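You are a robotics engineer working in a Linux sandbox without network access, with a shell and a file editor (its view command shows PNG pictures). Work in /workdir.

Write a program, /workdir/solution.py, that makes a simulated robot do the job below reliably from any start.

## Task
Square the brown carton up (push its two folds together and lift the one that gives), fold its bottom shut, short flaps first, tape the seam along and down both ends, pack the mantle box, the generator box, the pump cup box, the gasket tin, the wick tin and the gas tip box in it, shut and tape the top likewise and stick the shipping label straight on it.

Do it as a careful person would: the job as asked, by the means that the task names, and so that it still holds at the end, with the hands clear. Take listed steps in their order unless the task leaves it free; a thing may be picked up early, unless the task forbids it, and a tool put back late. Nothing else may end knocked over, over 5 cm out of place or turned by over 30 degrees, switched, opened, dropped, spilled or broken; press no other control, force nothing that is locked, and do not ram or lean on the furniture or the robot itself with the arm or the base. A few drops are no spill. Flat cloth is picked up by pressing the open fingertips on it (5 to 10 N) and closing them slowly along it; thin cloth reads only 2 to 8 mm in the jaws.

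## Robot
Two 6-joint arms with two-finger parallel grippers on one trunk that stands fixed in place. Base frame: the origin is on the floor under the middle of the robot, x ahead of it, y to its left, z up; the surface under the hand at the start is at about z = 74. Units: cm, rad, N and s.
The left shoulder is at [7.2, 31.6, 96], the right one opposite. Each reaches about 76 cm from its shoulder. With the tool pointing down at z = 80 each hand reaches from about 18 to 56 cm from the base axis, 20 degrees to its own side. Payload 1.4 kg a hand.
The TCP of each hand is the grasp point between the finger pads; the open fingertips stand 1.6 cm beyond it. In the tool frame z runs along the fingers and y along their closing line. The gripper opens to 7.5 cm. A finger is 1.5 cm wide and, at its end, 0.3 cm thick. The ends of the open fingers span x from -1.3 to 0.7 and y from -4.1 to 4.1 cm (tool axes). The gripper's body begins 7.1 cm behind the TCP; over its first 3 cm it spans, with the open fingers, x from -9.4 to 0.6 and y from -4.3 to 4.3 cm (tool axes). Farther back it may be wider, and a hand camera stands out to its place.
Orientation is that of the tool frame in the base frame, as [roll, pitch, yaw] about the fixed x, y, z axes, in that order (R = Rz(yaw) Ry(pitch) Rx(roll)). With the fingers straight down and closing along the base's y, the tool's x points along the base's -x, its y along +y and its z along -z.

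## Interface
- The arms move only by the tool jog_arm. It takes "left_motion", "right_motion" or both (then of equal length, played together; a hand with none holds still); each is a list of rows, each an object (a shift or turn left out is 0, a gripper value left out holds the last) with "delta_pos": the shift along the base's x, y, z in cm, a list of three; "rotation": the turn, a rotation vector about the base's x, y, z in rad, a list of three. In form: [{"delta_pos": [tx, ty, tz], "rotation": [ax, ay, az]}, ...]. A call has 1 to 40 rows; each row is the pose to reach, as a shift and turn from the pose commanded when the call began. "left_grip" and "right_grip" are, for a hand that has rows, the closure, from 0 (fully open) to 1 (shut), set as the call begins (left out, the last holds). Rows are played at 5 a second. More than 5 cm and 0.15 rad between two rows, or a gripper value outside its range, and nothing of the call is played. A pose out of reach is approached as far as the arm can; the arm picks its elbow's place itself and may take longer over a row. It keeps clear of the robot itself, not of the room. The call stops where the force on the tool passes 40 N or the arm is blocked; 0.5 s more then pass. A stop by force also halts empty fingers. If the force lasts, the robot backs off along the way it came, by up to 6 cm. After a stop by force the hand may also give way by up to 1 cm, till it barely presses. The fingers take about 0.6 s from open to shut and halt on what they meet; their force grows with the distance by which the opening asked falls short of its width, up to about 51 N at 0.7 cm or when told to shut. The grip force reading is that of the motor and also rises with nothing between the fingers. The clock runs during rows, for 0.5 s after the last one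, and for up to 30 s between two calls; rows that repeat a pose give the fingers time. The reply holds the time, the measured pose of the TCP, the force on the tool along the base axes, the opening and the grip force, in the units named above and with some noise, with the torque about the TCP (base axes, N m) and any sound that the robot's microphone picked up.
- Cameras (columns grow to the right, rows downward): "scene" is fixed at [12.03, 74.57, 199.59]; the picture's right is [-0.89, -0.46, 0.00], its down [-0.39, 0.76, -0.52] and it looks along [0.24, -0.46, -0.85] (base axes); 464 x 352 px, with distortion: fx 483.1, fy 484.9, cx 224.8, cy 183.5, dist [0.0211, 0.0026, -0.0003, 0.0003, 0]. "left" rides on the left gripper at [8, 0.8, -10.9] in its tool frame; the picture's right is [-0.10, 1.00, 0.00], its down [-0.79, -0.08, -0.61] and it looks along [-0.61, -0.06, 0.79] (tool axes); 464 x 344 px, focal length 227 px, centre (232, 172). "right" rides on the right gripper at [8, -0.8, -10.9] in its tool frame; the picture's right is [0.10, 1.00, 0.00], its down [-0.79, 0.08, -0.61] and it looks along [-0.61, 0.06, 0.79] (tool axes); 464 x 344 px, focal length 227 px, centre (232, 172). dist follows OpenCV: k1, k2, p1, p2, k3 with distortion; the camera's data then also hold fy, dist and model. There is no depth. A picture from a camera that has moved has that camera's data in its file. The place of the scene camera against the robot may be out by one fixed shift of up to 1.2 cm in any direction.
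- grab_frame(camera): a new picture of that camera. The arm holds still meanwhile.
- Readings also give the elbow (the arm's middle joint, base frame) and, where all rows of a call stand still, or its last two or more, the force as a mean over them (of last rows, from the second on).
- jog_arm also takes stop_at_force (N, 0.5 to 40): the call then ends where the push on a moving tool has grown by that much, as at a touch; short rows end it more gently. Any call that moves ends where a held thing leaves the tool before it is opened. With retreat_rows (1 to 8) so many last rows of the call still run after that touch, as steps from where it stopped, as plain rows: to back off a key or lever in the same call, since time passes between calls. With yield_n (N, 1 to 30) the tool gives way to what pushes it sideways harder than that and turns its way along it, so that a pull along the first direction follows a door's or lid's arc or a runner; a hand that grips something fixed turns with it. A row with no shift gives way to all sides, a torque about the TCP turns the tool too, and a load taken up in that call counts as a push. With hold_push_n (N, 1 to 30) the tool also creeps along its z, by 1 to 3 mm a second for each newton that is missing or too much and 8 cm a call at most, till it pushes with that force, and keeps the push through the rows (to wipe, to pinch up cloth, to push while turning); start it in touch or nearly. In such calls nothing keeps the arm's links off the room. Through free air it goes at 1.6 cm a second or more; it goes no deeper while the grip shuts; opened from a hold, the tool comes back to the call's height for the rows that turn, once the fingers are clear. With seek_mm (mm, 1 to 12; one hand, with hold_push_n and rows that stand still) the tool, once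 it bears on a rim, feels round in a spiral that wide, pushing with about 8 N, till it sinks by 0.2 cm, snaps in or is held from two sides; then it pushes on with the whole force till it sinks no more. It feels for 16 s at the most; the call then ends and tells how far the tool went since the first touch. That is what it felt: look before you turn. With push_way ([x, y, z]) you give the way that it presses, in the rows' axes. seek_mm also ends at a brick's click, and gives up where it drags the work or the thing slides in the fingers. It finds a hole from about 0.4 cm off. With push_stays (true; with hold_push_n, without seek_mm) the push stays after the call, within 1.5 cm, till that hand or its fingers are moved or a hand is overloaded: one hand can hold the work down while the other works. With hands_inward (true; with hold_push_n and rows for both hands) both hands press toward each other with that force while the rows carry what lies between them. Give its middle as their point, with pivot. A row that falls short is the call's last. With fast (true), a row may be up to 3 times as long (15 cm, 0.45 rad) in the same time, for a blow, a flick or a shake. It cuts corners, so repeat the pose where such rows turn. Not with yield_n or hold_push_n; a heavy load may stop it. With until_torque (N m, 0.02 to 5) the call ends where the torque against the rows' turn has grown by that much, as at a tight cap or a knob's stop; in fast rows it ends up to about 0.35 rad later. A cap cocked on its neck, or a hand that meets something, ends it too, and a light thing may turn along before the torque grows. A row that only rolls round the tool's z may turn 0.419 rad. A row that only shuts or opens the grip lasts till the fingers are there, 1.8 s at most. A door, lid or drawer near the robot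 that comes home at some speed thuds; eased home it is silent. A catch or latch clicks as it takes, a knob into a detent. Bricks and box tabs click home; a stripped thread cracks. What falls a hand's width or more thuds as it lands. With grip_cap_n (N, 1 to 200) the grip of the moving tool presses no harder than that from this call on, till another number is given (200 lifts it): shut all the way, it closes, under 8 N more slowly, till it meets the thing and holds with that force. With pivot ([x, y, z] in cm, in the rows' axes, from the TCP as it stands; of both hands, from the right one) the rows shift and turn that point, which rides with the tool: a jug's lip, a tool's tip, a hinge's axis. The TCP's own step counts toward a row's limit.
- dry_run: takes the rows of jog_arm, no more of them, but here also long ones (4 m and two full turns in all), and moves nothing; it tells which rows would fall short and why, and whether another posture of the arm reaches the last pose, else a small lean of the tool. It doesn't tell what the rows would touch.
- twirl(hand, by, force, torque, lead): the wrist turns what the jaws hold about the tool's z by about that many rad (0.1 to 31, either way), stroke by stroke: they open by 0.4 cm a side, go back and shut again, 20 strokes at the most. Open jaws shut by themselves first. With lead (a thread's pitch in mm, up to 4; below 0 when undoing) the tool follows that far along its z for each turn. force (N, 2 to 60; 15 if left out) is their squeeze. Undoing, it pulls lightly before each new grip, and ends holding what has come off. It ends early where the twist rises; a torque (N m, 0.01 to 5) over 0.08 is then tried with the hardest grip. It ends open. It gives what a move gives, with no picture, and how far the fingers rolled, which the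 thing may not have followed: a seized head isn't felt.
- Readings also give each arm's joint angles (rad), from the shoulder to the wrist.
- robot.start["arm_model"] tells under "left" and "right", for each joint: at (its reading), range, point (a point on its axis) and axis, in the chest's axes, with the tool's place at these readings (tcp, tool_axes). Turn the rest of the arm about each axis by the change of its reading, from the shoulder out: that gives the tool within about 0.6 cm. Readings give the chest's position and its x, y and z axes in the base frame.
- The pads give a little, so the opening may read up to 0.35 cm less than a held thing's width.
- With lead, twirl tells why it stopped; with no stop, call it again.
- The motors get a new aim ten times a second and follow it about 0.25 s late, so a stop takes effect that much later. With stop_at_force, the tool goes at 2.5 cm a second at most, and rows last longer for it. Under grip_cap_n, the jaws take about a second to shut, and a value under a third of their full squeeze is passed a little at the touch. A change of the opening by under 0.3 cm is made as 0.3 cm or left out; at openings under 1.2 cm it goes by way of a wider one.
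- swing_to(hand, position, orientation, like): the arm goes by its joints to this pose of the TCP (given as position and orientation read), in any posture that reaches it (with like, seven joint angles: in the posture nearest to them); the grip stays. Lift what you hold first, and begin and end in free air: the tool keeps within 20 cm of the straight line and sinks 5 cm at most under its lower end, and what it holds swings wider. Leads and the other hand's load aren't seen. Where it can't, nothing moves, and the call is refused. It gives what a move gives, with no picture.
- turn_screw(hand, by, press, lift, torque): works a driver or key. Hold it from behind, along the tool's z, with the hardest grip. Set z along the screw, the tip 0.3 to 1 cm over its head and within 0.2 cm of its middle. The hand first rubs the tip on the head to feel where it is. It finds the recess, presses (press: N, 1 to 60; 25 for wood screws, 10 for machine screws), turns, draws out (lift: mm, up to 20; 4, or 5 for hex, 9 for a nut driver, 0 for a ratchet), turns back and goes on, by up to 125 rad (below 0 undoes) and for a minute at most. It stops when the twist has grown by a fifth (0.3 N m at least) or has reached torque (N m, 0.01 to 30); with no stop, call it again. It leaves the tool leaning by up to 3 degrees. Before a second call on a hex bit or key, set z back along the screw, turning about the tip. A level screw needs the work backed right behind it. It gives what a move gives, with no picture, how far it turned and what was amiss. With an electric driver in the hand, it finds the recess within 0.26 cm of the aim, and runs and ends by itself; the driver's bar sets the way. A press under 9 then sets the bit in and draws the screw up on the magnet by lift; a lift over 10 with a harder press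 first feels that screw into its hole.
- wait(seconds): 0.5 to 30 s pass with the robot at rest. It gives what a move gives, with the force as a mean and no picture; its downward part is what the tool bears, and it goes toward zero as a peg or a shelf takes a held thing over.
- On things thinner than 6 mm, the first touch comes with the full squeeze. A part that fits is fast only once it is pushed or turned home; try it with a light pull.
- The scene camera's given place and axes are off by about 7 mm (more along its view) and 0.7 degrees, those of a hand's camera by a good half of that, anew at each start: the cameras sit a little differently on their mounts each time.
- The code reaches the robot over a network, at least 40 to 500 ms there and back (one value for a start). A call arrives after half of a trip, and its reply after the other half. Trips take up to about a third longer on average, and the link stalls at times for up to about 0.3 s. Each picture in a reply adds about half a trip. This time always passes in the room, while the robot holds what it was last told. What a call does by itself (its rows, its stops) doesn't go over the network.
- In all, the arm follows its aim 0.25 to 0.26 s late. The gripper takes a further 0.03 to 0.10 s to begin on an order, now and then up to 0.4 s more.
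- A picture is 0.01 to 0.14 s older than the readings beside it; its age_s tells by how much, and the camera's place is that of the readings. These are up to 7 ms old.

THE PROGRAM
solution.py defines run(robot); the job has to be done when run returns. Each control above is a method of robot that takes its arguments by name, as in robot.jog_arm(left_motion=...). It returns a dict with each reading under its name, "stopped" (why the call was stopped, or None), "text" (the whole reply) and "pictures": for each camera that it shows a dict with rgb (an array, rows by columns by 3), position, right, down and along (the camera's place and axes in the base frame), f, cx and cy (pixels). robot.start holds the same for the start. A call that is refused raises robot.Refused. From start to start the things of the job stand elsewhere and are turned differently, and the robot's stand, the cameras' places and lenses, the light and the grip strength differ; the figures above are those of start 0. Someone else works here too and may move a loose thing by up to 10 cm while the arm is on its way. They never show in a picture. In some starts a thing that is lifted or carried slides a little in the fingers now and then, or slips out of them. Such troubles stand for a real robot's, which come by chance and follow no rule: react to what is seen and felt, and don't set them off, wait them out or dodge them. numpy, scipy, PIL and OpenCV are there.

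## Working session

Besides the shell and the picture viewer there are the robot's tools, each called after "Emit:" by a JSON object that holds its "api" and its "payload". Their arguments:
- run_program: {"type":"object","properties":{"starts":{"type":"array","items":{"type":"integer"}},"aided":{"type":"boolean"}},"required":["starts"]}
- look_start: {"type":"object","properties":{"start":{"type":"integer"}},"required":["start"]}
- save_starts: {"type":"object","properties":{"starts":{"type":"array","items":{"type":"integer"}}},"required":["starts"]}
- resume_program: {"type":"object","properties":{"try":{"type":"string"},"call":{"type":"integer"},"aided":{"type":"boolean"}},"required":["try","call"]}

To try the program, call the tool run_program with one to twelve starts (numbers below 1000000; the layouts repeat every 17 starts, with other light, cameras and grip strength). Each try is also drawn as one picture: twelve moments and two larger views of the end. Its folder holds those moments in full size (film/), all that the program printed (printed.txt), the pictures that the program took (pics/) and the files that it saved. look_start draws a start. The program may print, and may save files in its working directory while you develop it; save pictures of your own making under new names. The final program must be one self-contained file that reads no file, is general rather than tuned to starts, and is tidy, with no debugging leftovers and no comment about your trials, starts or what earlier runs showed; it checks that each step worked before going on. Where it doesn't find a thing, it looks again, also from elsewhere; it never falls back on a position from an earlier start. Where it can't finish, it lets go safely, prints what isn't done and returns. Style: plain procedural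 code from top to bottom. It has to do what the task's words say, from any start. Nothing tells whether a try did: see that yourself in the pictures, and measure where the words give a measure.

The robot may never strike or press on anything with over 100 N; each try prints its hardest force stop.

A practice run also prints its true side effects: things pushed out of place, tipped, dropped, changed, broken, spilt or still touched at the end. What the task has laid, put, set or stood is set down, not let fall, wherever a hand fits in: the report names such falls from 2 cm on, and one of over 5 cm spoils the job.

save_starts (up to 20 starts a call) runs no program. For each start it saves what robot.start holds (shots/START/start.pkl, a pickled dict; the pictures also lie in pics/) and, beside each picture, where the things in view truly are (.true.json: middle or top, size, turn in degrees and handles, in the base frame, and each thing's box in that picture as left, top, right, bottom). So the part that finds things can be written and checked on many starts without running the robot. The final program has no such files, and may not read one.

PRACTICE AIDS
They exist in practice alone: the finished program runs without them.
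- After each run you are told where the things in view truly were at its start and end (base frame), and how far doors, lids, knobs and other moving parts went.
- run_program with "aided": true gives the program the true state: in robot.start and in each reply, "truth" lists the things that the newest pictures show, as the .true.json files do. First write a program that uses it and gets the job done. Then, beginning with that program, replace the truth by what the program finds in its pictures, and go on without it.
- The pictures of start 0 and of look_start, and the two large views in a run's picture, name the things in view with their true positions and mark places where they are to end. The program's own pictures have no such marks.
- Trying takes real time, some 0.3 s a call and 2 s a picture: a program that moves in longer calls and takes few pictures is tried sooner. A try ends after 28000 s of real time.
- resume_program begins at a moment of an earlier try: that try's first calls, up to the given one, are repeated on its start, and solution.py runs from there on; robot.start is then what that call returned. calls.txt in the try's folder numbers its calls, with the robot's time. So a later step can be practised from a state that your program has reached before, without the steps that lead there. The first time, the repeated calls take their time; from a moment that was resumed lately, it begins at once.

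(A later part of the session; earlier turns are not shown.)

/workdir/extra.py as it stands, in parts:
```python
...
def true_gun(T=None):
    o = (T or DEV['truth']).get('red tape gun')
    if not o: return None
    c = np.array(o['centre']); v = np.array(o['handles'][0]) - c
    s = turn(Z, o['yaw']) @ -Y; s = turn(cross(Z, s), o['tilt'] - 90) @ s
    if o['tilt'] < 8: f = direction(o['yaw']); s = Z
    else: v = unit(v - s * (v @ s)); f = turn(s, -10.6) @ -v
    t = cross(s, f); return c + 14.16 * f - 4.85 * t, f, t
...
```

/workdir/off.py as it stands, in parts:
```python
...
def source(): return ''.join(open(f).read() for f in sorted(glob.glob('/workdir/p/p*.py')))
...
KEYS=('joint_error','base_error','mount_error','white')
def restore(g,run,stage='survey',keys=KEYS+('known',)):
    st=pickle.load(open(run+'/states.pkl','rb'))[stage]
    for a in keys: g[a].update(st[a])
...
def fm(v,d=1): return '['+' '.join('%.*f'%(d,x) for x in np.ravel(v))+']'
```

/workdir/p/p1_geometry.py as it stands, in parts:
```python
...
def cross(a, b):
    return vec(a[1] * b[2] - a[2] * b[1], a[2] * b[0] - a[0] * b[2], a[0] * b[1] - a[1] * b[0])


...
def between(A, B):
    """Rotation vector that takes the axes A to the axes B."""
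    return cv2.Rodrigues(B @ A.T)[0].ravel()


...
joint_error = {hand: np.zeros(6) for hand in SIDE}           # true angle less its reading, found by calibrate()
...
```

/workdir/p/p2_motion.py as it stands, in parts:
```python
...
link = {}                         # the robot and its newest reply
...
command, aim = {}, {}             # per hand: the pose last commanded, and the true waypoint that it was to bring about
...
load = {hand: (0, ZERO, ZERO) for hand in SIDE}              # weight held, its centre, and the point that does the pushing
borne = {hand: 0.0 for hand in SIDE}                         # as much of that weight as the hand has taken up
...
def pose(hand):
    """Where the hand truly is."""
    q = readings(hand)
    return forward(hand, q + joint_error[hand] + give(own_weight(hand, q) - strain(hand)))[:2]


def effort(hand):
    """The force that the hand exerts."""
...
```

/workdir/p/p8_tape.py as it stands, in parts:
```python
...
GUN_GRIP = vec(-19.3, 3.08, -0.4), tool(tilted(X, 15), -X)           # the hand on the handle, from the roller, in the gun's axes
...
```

```bash
cd /workdir; cat p/p9_pack.py p/pa_label.py p/pz_run.py
```

```text
# ---------------------------------------------------------------- turning the carton over and packing it

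# Per item: where the hand lets go in the carton (along, to the left, height, pitch) and how far beyond the item's middle it grips.
# The ends stay low, because the short flaps swing down into the carton when they are creased.
SLOTS = {'mantle box': (-0.4, 2.1, 78.1, 0, 1.7), 'generator box': (-0.4, -2.9, 78.1, 0, 2.6), 'pump cup box': (4.3, 2.5, 78.1, 24, 0),
         'gasket tin': (-0.6, 2.1, 80.6, 0, 0), 'wick tin': (4, -2.4, 78.1, 24, 0), 'gas tip box': (-0.6, -2.8, 80, 0, 0)}
HAND_CORNERS = np.array([[9, 0, -10.9], [-9.4, 4.3, -7.1], [-9.4, -4.3, -7.1], [0.6, 4.3, -7.1], [0.6, -4.3, -7.1], [-4.4, 0, -14]])


def packing_place():
    """Where the left hand can stand upright inside the carton."""
    y = free_place(rectangle(25, 17), vec(42, 4, 0), 2)[1]
    return free_place(rectangle(25, 17), vec(max(42 + 0.5 * (y - 4), known['table edge'] + 6.5), y, 0), 2)


def tip_over():
    """Clamp the long walls near their near end, lift that end and lead it on till the carton stands on its far end."""
    middle, ahead, _ = frame(known['carton'])
    start, y = middle - 6.5 * ahead, free_place(rectangle(20, 17), vec(47, 0, 0))[1]

    def clamp(x, z, spin, part, gap=0, force=0):
        def waypoint(hand):
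            out = direction((1 - part) * known['carton'][2] + 90 * SIDE[hand])
            toe = 0.24 + (1 - part) * (-0.19 if hand == 'left' else 0.06)
            R = tool(toe * X - SIDE[hand] * Y - 0.165 * Z, turn(Y, 70 + spin) @ X)
            return tipped(vec(x, start[1] + part * (y - start[1]), z) + (7.95 + gap) * out, R, -force * out)
        return waypoint

    swing({hand: [clamp(start[0] + 3, 97, 0, 0, 5)(hand)] for hand in SIDE}, jaws=dict.fromkeys(SIDE, 0), grip_cap_n=200)
    both(clamp(start[0], 88.8, 0, 0, 2), step=2)
    both(clamp(start[0], 88.8, 0, 0), clamp(start[0], 88.8, 0, 0, 0, 5), step=0.6, hold=2)
    way = ((start[0] + 1.5, 93, 20, 0.2), (38.5, 97.7, 55, 0.7), (43, 97, 80, 1), (48, 95.2, 88, 1), (52.8, 91.6, 90, 1))
    both(*[clamp(*place, 0, 5) for place in way], step=0.7, angle=0.05, hold=2)
    both(clamp(*way[-1]), clamp(*way[-1], 3), clamp(48, 99, 70, 1, 7), step=1)
    known['on end'] = vec(50.6, y, 0)


def see_on_end():
    """Whether the carton is seen to stand on its end."""
    corners, faces = open_carton(UPRIGHT)(np.zeros(8))
    model = placed(((corners - 79.2 * Z) @ turn(Y, -90).T + 85.3 * Z, faces + [[4, 5, 6, 7]]))
    views = []
    for offset in (vec(-22, 22, 22), vec(-24, 14, 28)):
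        views += watch(frame(known['on end'], 88)[0] - 4 * X, SIDE, offset)
        place, score = best_fit(model, [known['on end'] + x * X for x in (-3, 0, 3)], [2, 1.5, 5], views, 'tan', 20)
        if score > 0.16:
            known['on end'] = place
            return True
    return False


def take_top_flap():
    """Grip the left top flap of the carton that stands on its end. Tells whether that worked."""
    middle, ahead, left = frame(known['on end'], 85.4)
    p, R = middle - 10.4 * ahead + 7.7 * left, tool(tilted(ahead, 82), -Z)
    before, above = (p - 4.8 * ahead + 0.7 * Z, R), (p - 5.5 * ahead + 9 * Z + left, turn(left, 18) @ R)
    swing({'left': [above], 'right': [parked('right')]}, jaws={'left': 4.2})
    go('left', before, (p, R), step=1, hold=2)
    grip('left', 0, hold=5)
    if width('left') > 0.12:
        return True
    go('left', before, above, jaws=4.2, step=1)
    return False


def set_upright():
    """Let the carton swing under the hand that holds its top flap, and set it down."""
    def held(p, pitch):
        return p, tool(tilted(X, pitch), -X - Z)

    known['carton'], known['rim'] = np.r_[packing_place(), np.zeros(5)], UPRIGHT
    (p, R, _), end = aim['left'], frame(known['carton'], 89.7)[0] + 7.7 * Y
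    go('left', (p + 3 * Z, R), held(vec(39, (p[1] + end[1]) / 2, 92), 55), held(vec(40.5, end[1] - 1, 94), 25),
       (end + 2.5 * Z, lean('left', *held(end + 2.5 * Z, 0), 0.04)), step=1, angle=0.05)
    go('left', (end - 0.4 * Z, lean('left', *held(end, -3), 0.04)), step=0.5, hold=2)
    grip('left', 3)
    go('left', held(end + 7 * Z, 15))
    see_carton((2, 2, 5, 1, 4, 4, 4, 5))


def turn_over():
    for _ in range(3):
        tip_over()
        if see_on_end():
            break
        see_carton((3, 3, 8, 0.5, 0.1, 0.1, 0.1, 0.1))
    else:
        raise Trouble('the carton does not tip onto its end')
    if not any((attempt == 0 or see_on_end()) and take_top_flap() for attempt in range(3)):
        raise Trouble('the top flap cannot be gripped')
    set_upright()


def clear_of_carton(p, R):
    middle, ahead, left = frame(known['carton'])
    local = np.abs((p + HAND_CORNERS @ R.T - middle) @ np.array([ahead, left, Z]).T)
    return (local > (HALF_LENGTH + 2, HALF_WIDTH + 2.2, UPRIGHT + FLAP + 2)).any(1).all()


def grasp(name):
    """How to take an item: the pose, and the width that comes between the jaws."""
    _, length, breadth, _ = ORDER[name]
    wished, beyond = SLOTS[name][3:]
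    turns = range(0, 360, 15 if 'tin' in name else 90 if length < 5.5 else 180)
    options = [(abs(pitch - wished) * (0.3 + length / 9) + 1.5 * abs(side) + 1.2 * abs(skew) + 9 * (quarter % 180 > 0) * (length > breadth),
                quarter, pitch, side, skew)
               for quarter in turns for pitch in range(-12, 49, 4) for side in range(-18, 19, 6) for skew in (0, -8, 8)]
    for _, quarter, pitch, side, skew in sorted(options):
        along, across = direction(known[name][2] + quarter + skew), breadth if quarter % 180 == 0 else length
        R = turn(along, side) @ tool(tilted(along, pitch), -along)
        p = frame(known[name], BOARD + 1 + abs(sin(side)) * across / 3)[0] + beyond * along - 1.6 * R[2, 2] * Z + 0.3 * R[:, 0]
        if all(margin('left', q, R) > 0.07 and clear_of_carton(q, R) for q in (p, p - 4 * R[:, 2])):
            return p, R, across
    raise Trouble('the %s is out of reach' % name)


def over(p, R, height):
    """A reachable pose of the left hand that lies so far back from p."""
    p = p - height * unit(R[:, 2] - Z) - 0.3 * max(0, height - 4) * outward('left', p) * (np.linalg.norm(level(p - shoulder('left'))) > 42)
    return p, lean('left', p, R, 0.07)


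def see_item(name):
    """Look for an item all over the left half of the table."""
    views = []
    for target in (known[name], known['order board'], packing_place() + 16 * Y):
        views += watch(frame(target, BOARD)[0], ['left'], vec(-12, -3, 30))
        place, score = find_item(name, views, within(known[name], 14 + 16 * (len(views) - 1)) & ~inside(rectangle(25, 18), known['carton']))
        if score > least_score(name):
            known[name] = place
            return
    raise Trouble('the %s is not to be seen' % name)


def take_item(name):
    """Pick an item up; gives the pitch that the hand took it with."""
    for _ in range(5):
        p, R, across = grasp(name)
        swing({'left': [over(p, R, 17), over(p, R, 11)], 'right': [parked('right')] * 2}, jaws={'left': OPEN}, hold=3)
        place, score = fit_item(name, [look('left')], known[name])
        if score < least_score(name):
            see_item(name)
            continue
        moved, known[name] = np.linalg.norm(place[:2] - known[name][:2]), place
        if moved > 1.5:
            continue
        p, R, across = grasp(name)
        swing({'left': [over(p, R, 10), over(p, R, 4)]}, jaws={'left': min(OPEN, across + 2.6)}, grip_cap_n=200)
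        go('left', (p, R), step=0.8, hold=2)
        grip('left', 0, hold=8, grip_cap_n=14)
        if abs(width('left') - across) < 0.7 and go('left', over(p, R, 4), over(p, R, 12), step=1.5):
            return math.degrees(math.asin(-R[2, 0]))
        go('left', aim['left'], over(p, R, 11), jaws=OPEN, grip_cap_n=200, step=1)
    raise Trouble('the %s cannot be picked up' % name)


def stow(name, taken_pitch):
    """Lower the held item through the middle of the opening, where the hand fits, and let go of it in its slot.

    Tells whether it is in the carton. An item that hangs askew lands on its far edge and falls back, so it is let go farther on.
    """
    along, aside, height, pitch, _ = SLOTS[name]
    slant, entry = np.clip(taken_pitch - pitch, -10, 35), 0.2 + 0.163 * pitch
    along, height = along + 0.05 * slant, height + 0.02 * abs(slant) * (height > 79)

    def at(x, y, z):
        p = middle + x * ahead + y * left + z * Z
        options = [(p, tool(tilted(ahead, angle), -ahead)) for angle in range(pitch, 45)]
        return max(options, key=lambda option: min(margin('left', *option), 0.06))

    for _ in range(3):
        middle, ahead, left = frame(known['carton'])
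        way = [at(entry, aside / 2, z) for z in (98, 94, 90, 87, 84)] + [at(entry, aside, 83.3), at((entry + along) / 2, aside, 81.5)]
        if go('left', *by_joints('left', aim['left'], at(-2, 17, 99)), way[0], step=2.2, angle=0.1):
            go('left', *way[1:], at(along, aside, height), step=0.8, angle=0.05, hold=2)
        p = aim['left'][0]
        over_opening = abs((p - middle) @ ahead) < 8 and abs((p - middle) @ left) < 5
        let_go = width('left') < 1.5 or over_opening and p[2] < height + 3
        if let_go:
            grip('left', min(OPEN, width('left') + 1), grip_cap_n=200)
        if over_opening:
            go('left', *[waypoint for waypoint in way[:0:-1] if waypoint[0][2] > p[2]], way[0], step=1.3, angle=0.07)
        see_carton((1, 1, 3, 0.5, 3, 3, 3, 3), SIDE if let_go else ['right'])
        if let_go:
            return over_opening
    raise Trouble('the %s does not go into the carton' % name)


def pack():
    for name in ORDER:
        if not any(stow(name, take_item(name)) for _ in range(3)):
            raise Trouble('the %s keeps slipping from the fingers' % name)




# ---------------------------------------------------------------- the label

LABEL_ASIDE = 3.4                 # the label lies on the left flap, from the seam to the edge


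def on_label(middle, ahead, pitch, length=0, angle=0, back=0, up=0):
    """The right hand pinching the near end of a label, of which a length is lifted by an angle."""
    p = middle + (-4 - back + length * (1 - cos(angle))) * ahead + (up + length * sin(angle)) * Z
    return tipped(p, tool(tilted(ahead, 90 - pitch), cross(Z, ahead)))


def see_label():
    views = []
    for offset in (vec(-14, -5, 22), vec(-10, -12, 26), vec(-18, -9, 26)):
        views += watch(frame(known['label'], FEEDER_TOP)[0], ['right'], offset)
        place, score = find_label(views, within(known['label'], 13))
        if score > 0.4:
            known['label'] = place
            return
    raise Trouble('the label is not to be seen')


def take_label():
    """Peel the label off upward; pulling it back would drag the feeder along."""
    for _ in range(4):
        see_label()
        middle, ahead, _ = frame(known['label'], FEEDER_TOP)
        swing({'right': [on_label(middle, ahead, 45, back=6, up=10)], 'left': [parked('left')]}, jaws={'right': 3.4}, hold=3, grip_cap_n=200)
        place, score = find_label([look('right')], within(known['label'], 13))
        if score < 0.3 or np.linalg.norm(place[:2] - known['label'][:2]) > 1.2:
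            continue
        if not swing({'right': [on_label(middle, ahead, 30, back=4.5, up=0.6)]}, hold=2):
            continue
        settle('right')
        go('right', on_label(middle, ahead, 26), step=0.6, hold=2)
        grip('right', 0, hold=5)
        go('right', *[on_label(middle, ahead, angle + 8, length, angle) for length, angle in ((2, 25), (3, 35), (4.5, 45), (6.5, 50), (11, 50))],
           step=0.4, hold=2)
        go('right', on_label(middle, ahead, 35, up=15), step=1, hold=2)
        if find_label([look('right')], within(known['label'], 13))[1] < 0.3:
            return
    raise Trouble('the label does not come off its feeder')


def stick_label():
    """Roll the label down from its far end, hold it with the left hand, draw the fingers out and press it on all over."""
    middle, ahead, left = top_frame()
    middle = middle + LABEL_ASIDE * left
    go('right', *by_joints('right', aim['right'], on_label(middle, ahead, 30, 9.7, 36, up=7)), on_label(middle, ahead, 25, 9.7, 36, up=1.5), step=2, hold=2)
    settle('right')
    go('right', *[on_label(middle, ahead, 22, *lift) for lift in ((9.7, 34), (7, 28), (4.5, 22), (2.5, 15))], step=0.5, hold=2)
    swing({'left': [dab(6, 12, 8), dab(5, LABEL_ASIDE, 2)]}, jaws={'left': 0})
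    go('left', dab(5, LABEL_ASIDE, 0), dab(5, LABEL_ASIDE, 0, 5), step=0.5, hold=2)
    go('right', on_label(middle, ahead, 22, up=1), jaws=1.5, hold=3)
    go('right', on_label(middle, ahead, 22, back=5, up=1), step=0.5)
    go('right', on_label(middle - 12 * left, ahead, 40, back=6, up=12))
    for along in (3, 1, -1, -3, -4.8):
        go('left', dab(along + 2, LABEL_ASIDE, 1), dab(along, LABEL_ASIDE, 1), dab(along, LABEL_ASIDE, 0), dab(along, LABEL_ASIDE, 0, 5), step=0.6, hold=1)
    go('left', dab(-4.8, LABEL_ASIDE, 0), dab(-3, 8, 10), step=1.5)


def check_label():
    views = see_carton()
    middle, _, left = top_frame()
    middle = middle + LABEL_ASIDE * left
    place, score = fit(placed(prism(LABEL, middle[2], middle[2])), np.r_[middle[:2], known['carton'][2]], [1.2, 1.2, 6], views, 'white')
    if score < 0.3 or abs(place[2] - known['carton'][2]) > 8:
        raise Trouble('the label does not lie straight on the carton')


# ---------------------------------------------------------------- the job

JOB = [('finding the things', [survey]),
       ('squaring the carton', [lay_out, hook_flap, square_up, stand_up, true_up]),
       ('folding the bottom shut', [fold_flaps]),
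       ('taping the bottom', [tape_seam]),
       ('turning the carton over', [turn_over]),
       ('packing', [pack]),
       ('folding the top shut', [fold_flaps]),
       ('taping the top', [tape_seam]),
       ('sticking the label on', [take_label, stick_label, check_label])]


def let_go(hand):
    """Set down what the hand still holds, and take it clear."""
    p, R, _ = aim[hand]
    if hand == 'right' and holds_gun():
        go(hand, (p + 6 * Z, lean(hand, p + 6 * Z, R)))
        put_gun()
    elif width(hand) > 0.12 and link['reply'][hand + '_gripper_force'] > 5:
        low = level(p) + min(p[2], BOARD + 2.5) * Z
        go(hand, (low, lean(hand, low, R)), step=0.5, stop_at_force=6)
    p, R, _ = aim[hand]
    high = level(p) + max(p[2], 102) * Z
    grip(hand, min(OPEN, width(hand) + 2))
    go(hand, (high, lean(hand, high, R)))
    swing({hand: [parked(hand)]}, jaws={hand: OPEN})


def run(robot):
    link.update(robot=robot, reply=robot.start)
    for hand in SIDE:
        restart(hand)
    for done, (_, steps) in enumerate(JOB):
        try:
            for step in steps:
                step()
        except (Trouble, robot.Refused) as trouble:
            print('Stopped: %s. Not done: %s.' % (trouble, ', '.join(name for name, _ in JOB[done:])))
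            break
    else:
        print('The carton is packed, taped and labelled.')
    for hand in SIDE:
        try:
            let_go(hand)
        except (Trouble, robot.Refused) as trouble:
            print('The %s hand could not be taken clear: %s.' % (hand, trouble))
```

```bash
cd /workdir; cat pic.py rows.py tabs.py; python3 - <<'P'
import pickle
d=pickle.load(open('runs/132_start1/dev.pkl','rb'))
print([(l['n'],l['hand']) for l in d['looks'] if l['n']>138])
P
```

```text
"""pic.py RUN out cols scale n1 n2 ... : montage of recorded looks"""
import sys,pickle,cv2,numpy as np
L={l['n']:l for l in pickle.load(open('runs/'+sys.argv[1]+'/dev.pkl','rb'))['looks']}
if len(sys.argv)==2: print(*['%d%s'%(n,l['hand'][0]) for n,l in L.items() if n>60]); sys.exit()
ims=[]
for n in sys.argv[5:]:
    im=cv2.imdecode(L[int(n)]['png'],1)[:344,:,::-1].copy(); sc=float(sys.argv[4]); im=cv2.resize(im,None,fx=sc,fy=sc,interpolation=cv2.INTER_CUBIC if sc>1 else cv2.INTER_AREA)
    cv2.putText(im,n,(3,14),0,.5,(0,255,255),1); ims.append(im)
c=int(sys.argv[3]); ims+=[ims[0]*0]*(-len(ims)%c)
cv2.imwrite(sys.argv[2],np.vstack([np.hstack(ims[i:i+c]) for i in range(0,len(ims),c)]))
"""rows.py RUN first last [l|r]: true pose, error against the aim and effort after each call"""
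from off import *
import sys
exec(source()); g=globals(); run=sys.argv[1]; restore(g,run,keys=KEYS)
for n,st,r,cmd,a,H,*ld in pickle.load(open(run+'/dev.pkl','rb'))['log']:
    if int(sys.argv[2])<=n<=int(sys.argv[3]):
        link['reply']=r; command.update(cmd); o=[]
        if ld: load.update(ld[0]); borne.update(ld[1])
        for h in H:
            if len(sys.argv)>4 and h[0]!=sys.argv[4]: continue
            p,R=pose(h); o.append('%s%s e%s a%s F%s/%s w%.2f'%(h[0],fm(p),fm(p-a[h][0]),fm(np.degrees(between(a[h][1],R)),0),fm(effort(h),0),fm(a[h][2],0),width(h)))
        if o: print(n,'%.0fs'%r['clock'],*o,(r['stopped'] or '')[:30])
"""tabs.py RUN...: rectified near wall and top from the last views of some stages (1 px = 1 mm)"""
from off import *
import sys
exec(source()); g=globals(); rows=[]
for run in sys.argv[1:]:
    run='runs/'+run; st=pickle.load(open(run+'/states.pkl','rb')); restore(g,run); V,_=looks(g,run); ims=[]
    for stage in ('put_gun','turn_up','put_gun2'):
        if stage not in st: ims.append(np.zeros((110,320,3),np.uint8)); continue
        k=st[stage]['known']; m,A,L=frame(k['carton'],k['rim']+CARD if stage!='turn_up' else 84.4)
        u,v=np.meshgrid(np.arange(8,-8,-.1),np.arange(0,11,.1)); P=m-11.35*A+u[...,None]*L-v[...,None]*Z
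        for view in [w for w in V if w['stage']==stage][-2:]:
            im=sample(view['rgb'],project(view['camera'],P)).copy(); im[50,::4]=255; ims.append(im)
    rows.append(np.hstack(ims))
cv2.imwrite('t0.png',cv2.resize(np.vstack(rows)[...,::-1],None,fx=1.4,fy=1.4))
[(139, 'left'), (140, 'right'), (142, 'right'), (144, 'right'), (157, 'scene'), (158, 'right'), (162, 'scene'), (163, 'right'), (167, 'scene'), (168, 'right')]
```

View /workdir/runs/132_start6/film.png

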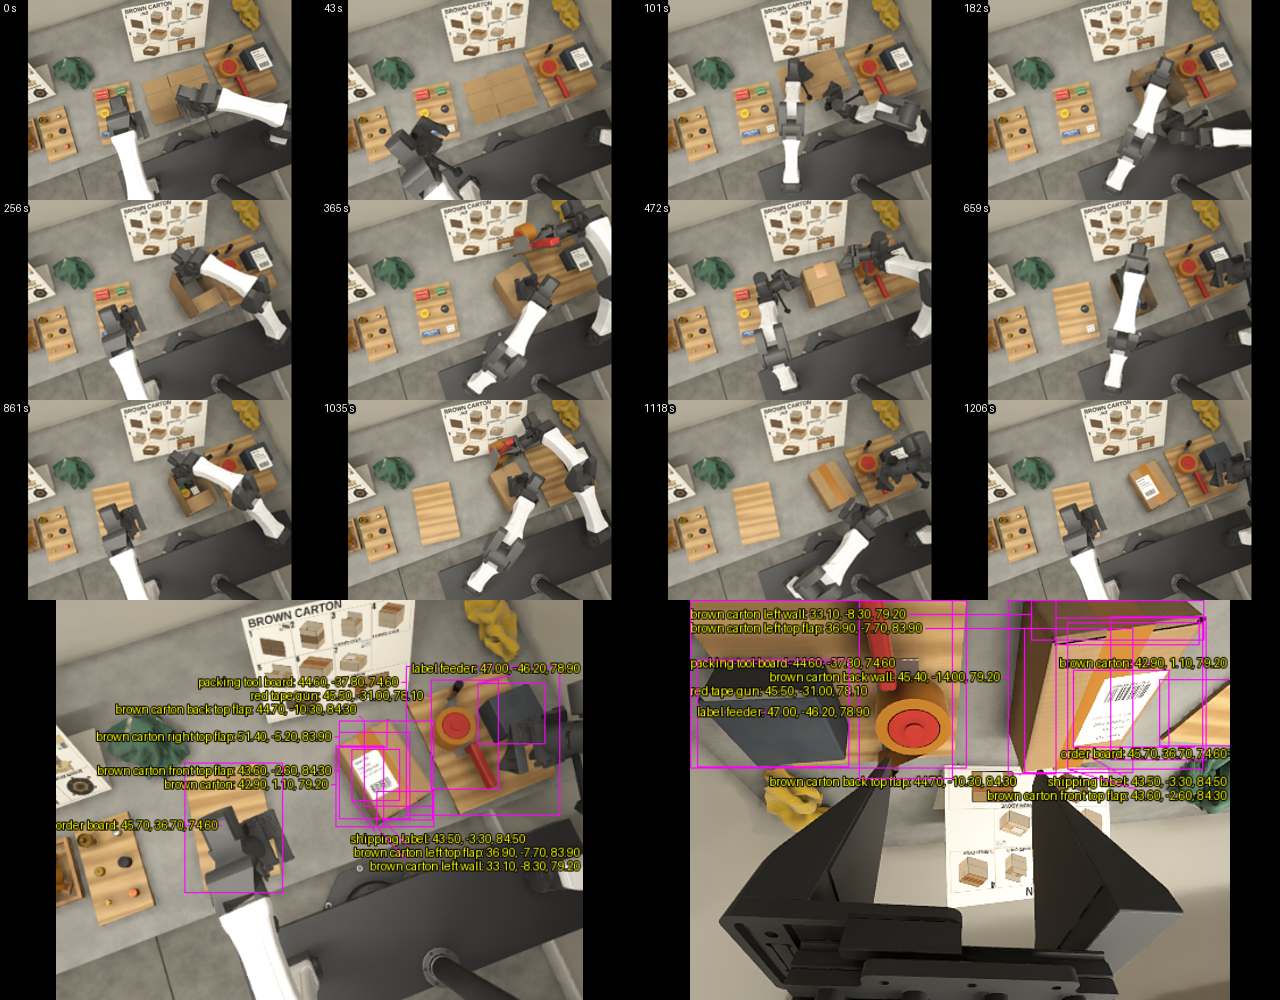

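```bash
cd /workdir; for r in runs/127_start0 runs/127_start2 runs/127_start5 runs/126_start4 runs/132_start6 runs/132_start8; do echo $r; python3 - $r <<'P'
import pickle,sys,re
d=pickle.load(open(sys.argv[1]+'/dev.pkl','rb'))
print([(n,st[:9],re.search('heard:(.*)',r['text'])[1].replace(' ','')) for n,st,r,*_ in d['log'] if 'heard:' in r['text']])
P
done; python3 rows.py runs/132_start1 148 170 r; python3 pic.py 132_start1 t0.png 3 0.9 157 158 163
```

```text
runs/127_start0
[(164, 'lay_tape', 'rip'), (167, 'lay_tape', 'rip,rip,rip'), (171, 'lay_tape', 'rip,rip,rip,rip,rip'), (177, 'lay_tape', 'rip,rip'), (178, 'lay_tape', 'rip,snap'), (429, 'lay_tape2', 'rip'), (432, 'lay_tape2', 'rip,rip,rip,rip'), (436, 'lay_tape2', 'rip,rip,rip,rip,rip'), (442, 'lay_tape2', 'rip,rip'), (443, 'lay_tape2', 'rip,snap,rip,snap')]
runs/127_start2
[(167, 'lay_tape', 'rip'), (171, 'lay_tape', 'rip,rip,rip,rip,rip,rip'), (177, 'lay_tape', 'rip,rip'), (178, 'lay_tape', 'rip,snap'), (407, 'lay_tape2', 'rip'), (410, 'lay_tape2', 'rip,rip,rip,rip'), (414, 'lay_tape2', 'rip,rip,rip,rip,rip'), (420, 'lay_tape2', 'rip,rip'), (421, 'lay_tape2', 'rip,rip,snap')]
runs/127_start5
[(164, 'lay_tape', 'rip'), (167, 'lay_tape', 'rip,rip,rip'), (171, 'lay_tape', 'rip,rip,rip,rip,rip,rip'), (177, 'lay_tape', 'rip,rip'), (178, 'lay_tape', 'rip,snap'), (399, 'lay_tape2', 'rip'), (402, 'lay_tape2', 'rip,rip,rip,rip'), (406, 'lay_tape2', 'rip,rip,rip,rip,rip'), (412, 'lay_tape2', 'rip,rip'), (413, 'lay_tape2', 'rip,rip,snap,rip,snap')]
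runs/126_start4
[(382, 'lay_tape2', 'rip'), (385, 'lay_tape2', 'rip,rip,rip'), (389, 'lay_tape2', 'rip,rip,rip,rip,rip'), (390, 'lay_tape2', 'rip'), (395, 'lay_tape2', 'rip,rip'), (396, 'lay_tape2', 'rip,snap,rip,snap')]
runs/132_start6
[(164, 'tape_seam', 'rip'), (167, 'tape_seam', 'rip,rip'), (168, 'tape_seam', 'rip'), (172, 'tape_seam', 'rip,rip,rip,rip,rip,rip'), (178, 'tape_seam', 'rip,rip'), (179, 'tape_seam', 'rip,snap'), (418, 'tape_seam', 'rip,snap,rip'), (421, 'tape_seam', 'snap,rip,rip'), (422, 'tape_seam', 'rip'), (426, 'tape_seam', 'rip,rip,rip,rip,rip,rip'), (432, 'tape_seam', 'rip,rip'), (433, 'tape_seam', 'rip,rip,snap,rip,snap')]
runs/132_start8
[(164, 'tape_seam', 'rip'), (167, 'tape_seam', 'rip,rip'), (168, 'tape_seam', 'rip'), (172, 'tape_seam', 'rip,rip,rip,rip,rip'), (178, 'tape_seam', 'rip,rip'), (179, 'tape_seam', 'rip,snap'), (375, 'tape_seam', 'rip,snap,rip'), (378, 'tape_seam', 'snap,rip,rip'), (379, 'tape_seam', 'rip'), (383, 'tape_seam', 'rip,rip,rip,rip,rip,rip'), (389, 'tape_seam', 'rip,rip'), (390, 'tape_seam', 'rip,rip,snap,rip,snap')]
148 363s r[49.0 -26.5 88.6] e[-0.2 -0.2 -0.1] a[-0 0 0] F[-1 0 1]/[0 0 0] w2.18 
154 383s r[50.2 -11.8 113.2] e[-2.0 -8.3 3.3] a[3 -9 -5] F[-0 -0 -1]/[0 0 0] w2.18 
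155 385s r[51.8 -3.5 111.0] e[-0.4 0.0 1.1] a[1 -0 0] F[-0 -0 -1]/[0 0 0] w2.18 
156 390s r[53.9 -3.1 106.6] e[-0.0 0.1 0.5] a[1 -2 0] F[-7 -3 -0]/[-6 -1 0] w2.18 
159 394s r[51.1 -3.7 109.9] e[0.1 0.1 -0.3] a[0 -1 0] F[-6 -1 -0]/[-6 -1 0] w2.18 
160 397s r[53.0 -3.4 110.5] e[-0.2 -0.0 0.5] a[0 0 -0] F[-1 -1 -0]/[0 0 0] w2.18 
161 401s r[54.2 -3.1 106.6] e[-0.2 0.1 0.5] a[0 -1 0] F[-6 -2 0]/[-6 -1 0] w2.18 
164 405s r[51.1 -3.7 109.9] e[0.2 0.1 -0.3] a[0 -1 -0] F[-7 -2 -1]/[-6 -1 0] w2.18 
165 408s r[53.0 -3.4 110.0] e[-0.0 0.0 -0.1] a[-0 0 -0] F[-1 -0 -0]/[0 0 0] w2.18 
166 413s r[54.3 -3.1 106.2] e[0.1 0.2 0.1] a[0 -0 0] F[-6 -2 0]/[-6 -1 0] w2.18 
169 417s r[51.0 -3.8 110.1] e[0.1 0.1 -0.1] a[0 -1 -0] F[-7 -2 -1]/[-6 -1 0] w2.18 
170 420s r[52.8 -3.4 110.5] e[-0.2 0.0 0.5] a[0 -1 0] F[1 1 -1]/[0 0 0] w2.18 
```

View /workdir/t0.png

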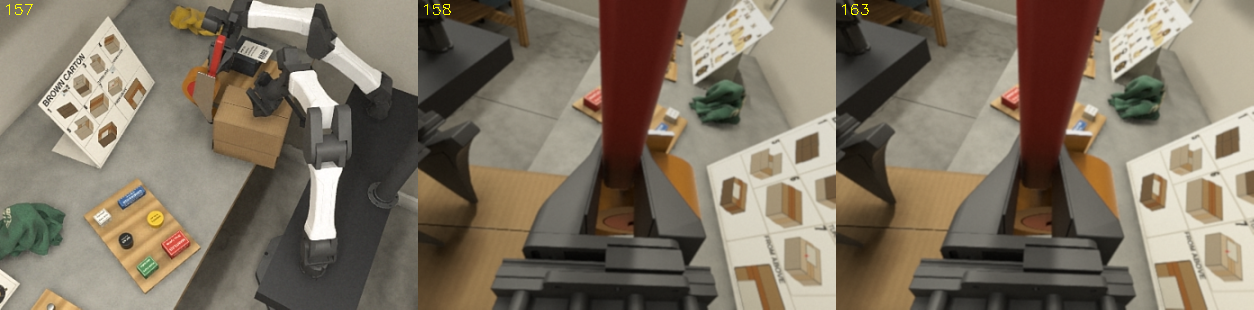

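```bash
cd /workdir; cat > an19.py <<'P'
from off import *
import sys
exec(source()); g=globals(); exec(open('extra.py').read().split('def true_gun')[1].split('def gunpeek')[0].join(['def true_gun','']))
ims=[]
for run in sys.argv[1:]:
    run='runs/'+run; restore(g,run,keys=KEYS); D=pickle.load(open(run+'/dev.pkl','rb')); log=D['log']
    print(run,'jerr',fm(np.degrees(joint_error['right'])))
    seen=0
    for l in D['looks']:
        if l['hand']=='scene' and l['stage'].startswith(('tape_seam','lay_tape')) and 'red tape gun' in l['truth']:
            n,st,r,cmd,a,H,*ld=[x for x in log if x[0]<l['n']][-1]
            link['reply']=r; command.update(cmd); load.update(ld[0]); borne.update(ld[1]); p,R=pose('right')
            c,f,t=true_gun(l['truth']); G=np.array([f,t,cross(f,t)]).T
            o,A=GUN_GRIP
            print(' ',l['n'],'grip in gun frame',fm(G.T@(p-c)),'vs',fm(o),'rot(gun axes)',fm(np.degrees(between(A,G.T@R))),'F',fm(effort('right'),0))
            if not seen: ims.append([cv2.imdecode(k['png'],1)[:344,:,::-1] for k in D['looks'] if k['n']==l['n']+1][0][:,100:380]); seen=1
cv2.imwrite('t0.png',np.hstack(ims))
P
python3 an19.py 132_start1 132_start3 132_start6 132_start8; cat off.py
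```

```text
runs/132_start1 jerr [-0.3 -0.1 0.1 -0.4 -0.9 0.6]
  157 grip in gun frame [-18.5 3.6 -1.5] vs [-19.3 3.1 -0.4] rot(gun axes) [43.6 -11.3 1.6] F [-7 -3 -0]
  162 grip in gun frame [-18.5 3.7 -1.6] vs [-19.3 3.1 -0.4] rot(gun axes) [46.4 -9.8 2.2] F [-6 -2 0]
  167 grip in gun frame [-18.5 3.7 -1.6] vs [-19.3 3.1 -0.4] rot(gun axes) [49.2 -9.5 2.5] F [-6 -2 0]
runs/132_start3 jerr [-0.3 -0.1 0.1 1.8 -3.5 2.6]
  165 grip in gun frame [-19.7 4.4 -1.3] vs [-19.3 3.1 -0.4] rot(gun axes) [25.4 -2.6 0.6] F [-6 -2 -2]
  169 grip in gun frame [-19.8 3.8 -0.9] vs [-19.3 3.1 -0.4] rot(gun axes) [8.2 -2.3 -0.3] F [2 0 -10]
  174 grip in gun frame [-19.9 3.7 -0.7] vs [-19.3 3.1 -0.4] rot(gun axes) [0.8 -0.9 -0.6] F [1 0 -10]
runs/132_start6 jerr [-0.2 0.3 0.1 -1.0 -2.6 -0.9]
  165 grip in gun frame [-18.8 3.9 -1.1] vs [-19.3 3.1 -0.4] rot(gun axes) [17.8 -2.3 -1.2] F [-5 -1 -1]
  169 grip in gun frame [-19.2 3.8 -0.6] vs [-19.3 3.1 -0.4] rot(gun axes) [0.8 -0.6 -2.5] F [0 -0 -9]
  174 grip in gun frame [-19.3 3.9 -0.3] vs [-19.3 3.1 -0.4] rot(gun axes) [-0.4 -0.2 -1.4] F [-0 -0 -9]
  419 grip in gun frame [-19.2 3.8 -1.5] vs [-19.3 3.1 -0.4] rot(gun axes) [21.2 -4.2 -1.2] F [-6 -2 0]
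  423 grip in gun frame [-19.6 3.8 -0.9] vs [-19.3 3.1 -0.4] rot(gun axes) [7.1 -2.5 -1.9] F [1 0 -11]
  428 grip in gun frame [-19.9 3.8 -0.6] vs [-19.3 3.1 -0.4] rot(gun axes) [0.2 -1.7 -1.5] F [1 1 -11]
runs/132_start8 jerr [-0.0 -0.3 -0.0 1.4 0.9 0.8]
  165 grip in gun frame [-19.0 3.7 -1.2] vs [-19.3 3.1 -0.4] rot(gun axes) [12.6 -0.9 -0.5] F [-5 -2 -0]
  169 grip in gun frame [-19.3 3.6 -0.5] vs [-19.3 3.1 -0.4] rot(gun axes) [-2.0 1.8 -1.0] F [0 -0 -8]
  174 grip in gun frame [-19.4 3.7 -0.8] vs [-19.3 3.1 -0.4] rot(gun axes) [0.1 0.8 -0.7] F [-1 -2 -8]
  376 grip in gun frame [-19.0 3.9 -1.8] vs [-19.3 3.1 -0.4] rot(gun axes) [21.2 -2.4 -0.5] F [-8 -4 -1]
  380 grip in gun frame [-19.4 3.6 -1.3] vs [-19.3 3.1 -0.4] rot(gun axes) [4.9 -1.1 -0.9] F [0 -0 -10]
  385 grip in gun frame [-19.5 3.5 -1.3] vs [-19.3 3.1 -0.4] rot(gun axes) [0.6 -0.9 -0.0] F [-0 1 -10]
"""offline access to a run"""
import glob,pickle,cv2,numpy as np,json,os
np.set_printoptions(precision=2,suppress=True,linewidth=170)
def source(): return ''.join(open(f).read() for f in sorted(glob.glob('/workdir/p/p*.py')))
def folder(s): return glob.glob('/workdir/runs/11[234]_start%d'%s)[0]
KEYS=('joint_error','base_error','mount_error','white')
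def restore(g,run,stage='survey',keys=KEYS+('known',)):
    st=pickle.load(open(run+'/states.pkl','rb'))[stage]
    for a in keys: g[a].update(st[a])
def looks(g,run,stage=None):
    L=[l for l in pickle.load(open(run+'/dev.pkl','rb'))['looks'] if stage in (None,l['stage'])]
    V=[dict(g['make_view'](l['hand'],dict(l['cam'],rgb=cv2.imdecode(l['png'],1)),l['w']>7),n=l['n'],truth=l['truth'],stage=l['stage']) for l in L if l['hand']!='scene']
    return V,{k:o for l in L for k,o in l['truth'].items()}
def surveyed(g,s,again=False):
    """views of survey s under the present calibration code (cached)"""
    f='/workdir/v/cal_%d.pkl'%s
    if again or not os.path.exists(f):
        for h in g['SIDE']:
            g['joint_error'][h]=np.zeros(6); g['mount_error'][h]=np.zeros(6); g['base_error'][h]=np.zeros(3); g['white'][h]=np.zeros(2); g['command'][h]=(np.zeros(3),np.eye(3))
        V,T=looks(g,folder(s)); keep=g['pose']; g['pose']=lambda h:(); g['calibrate'](V); g['pose']=keep; g['balance'](V)
        pickle.dump({k:g[k] for k in KEYS},open(f,'wb'))
    for k,v in pickle.load(open(f,'rb')).items(): g[k].update(v)
    return looks(g,folder(s))
def fm(v,d=1): return '['+' '.join('%.*f'%(d,x) for x in np.ravel(v))+']'
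```

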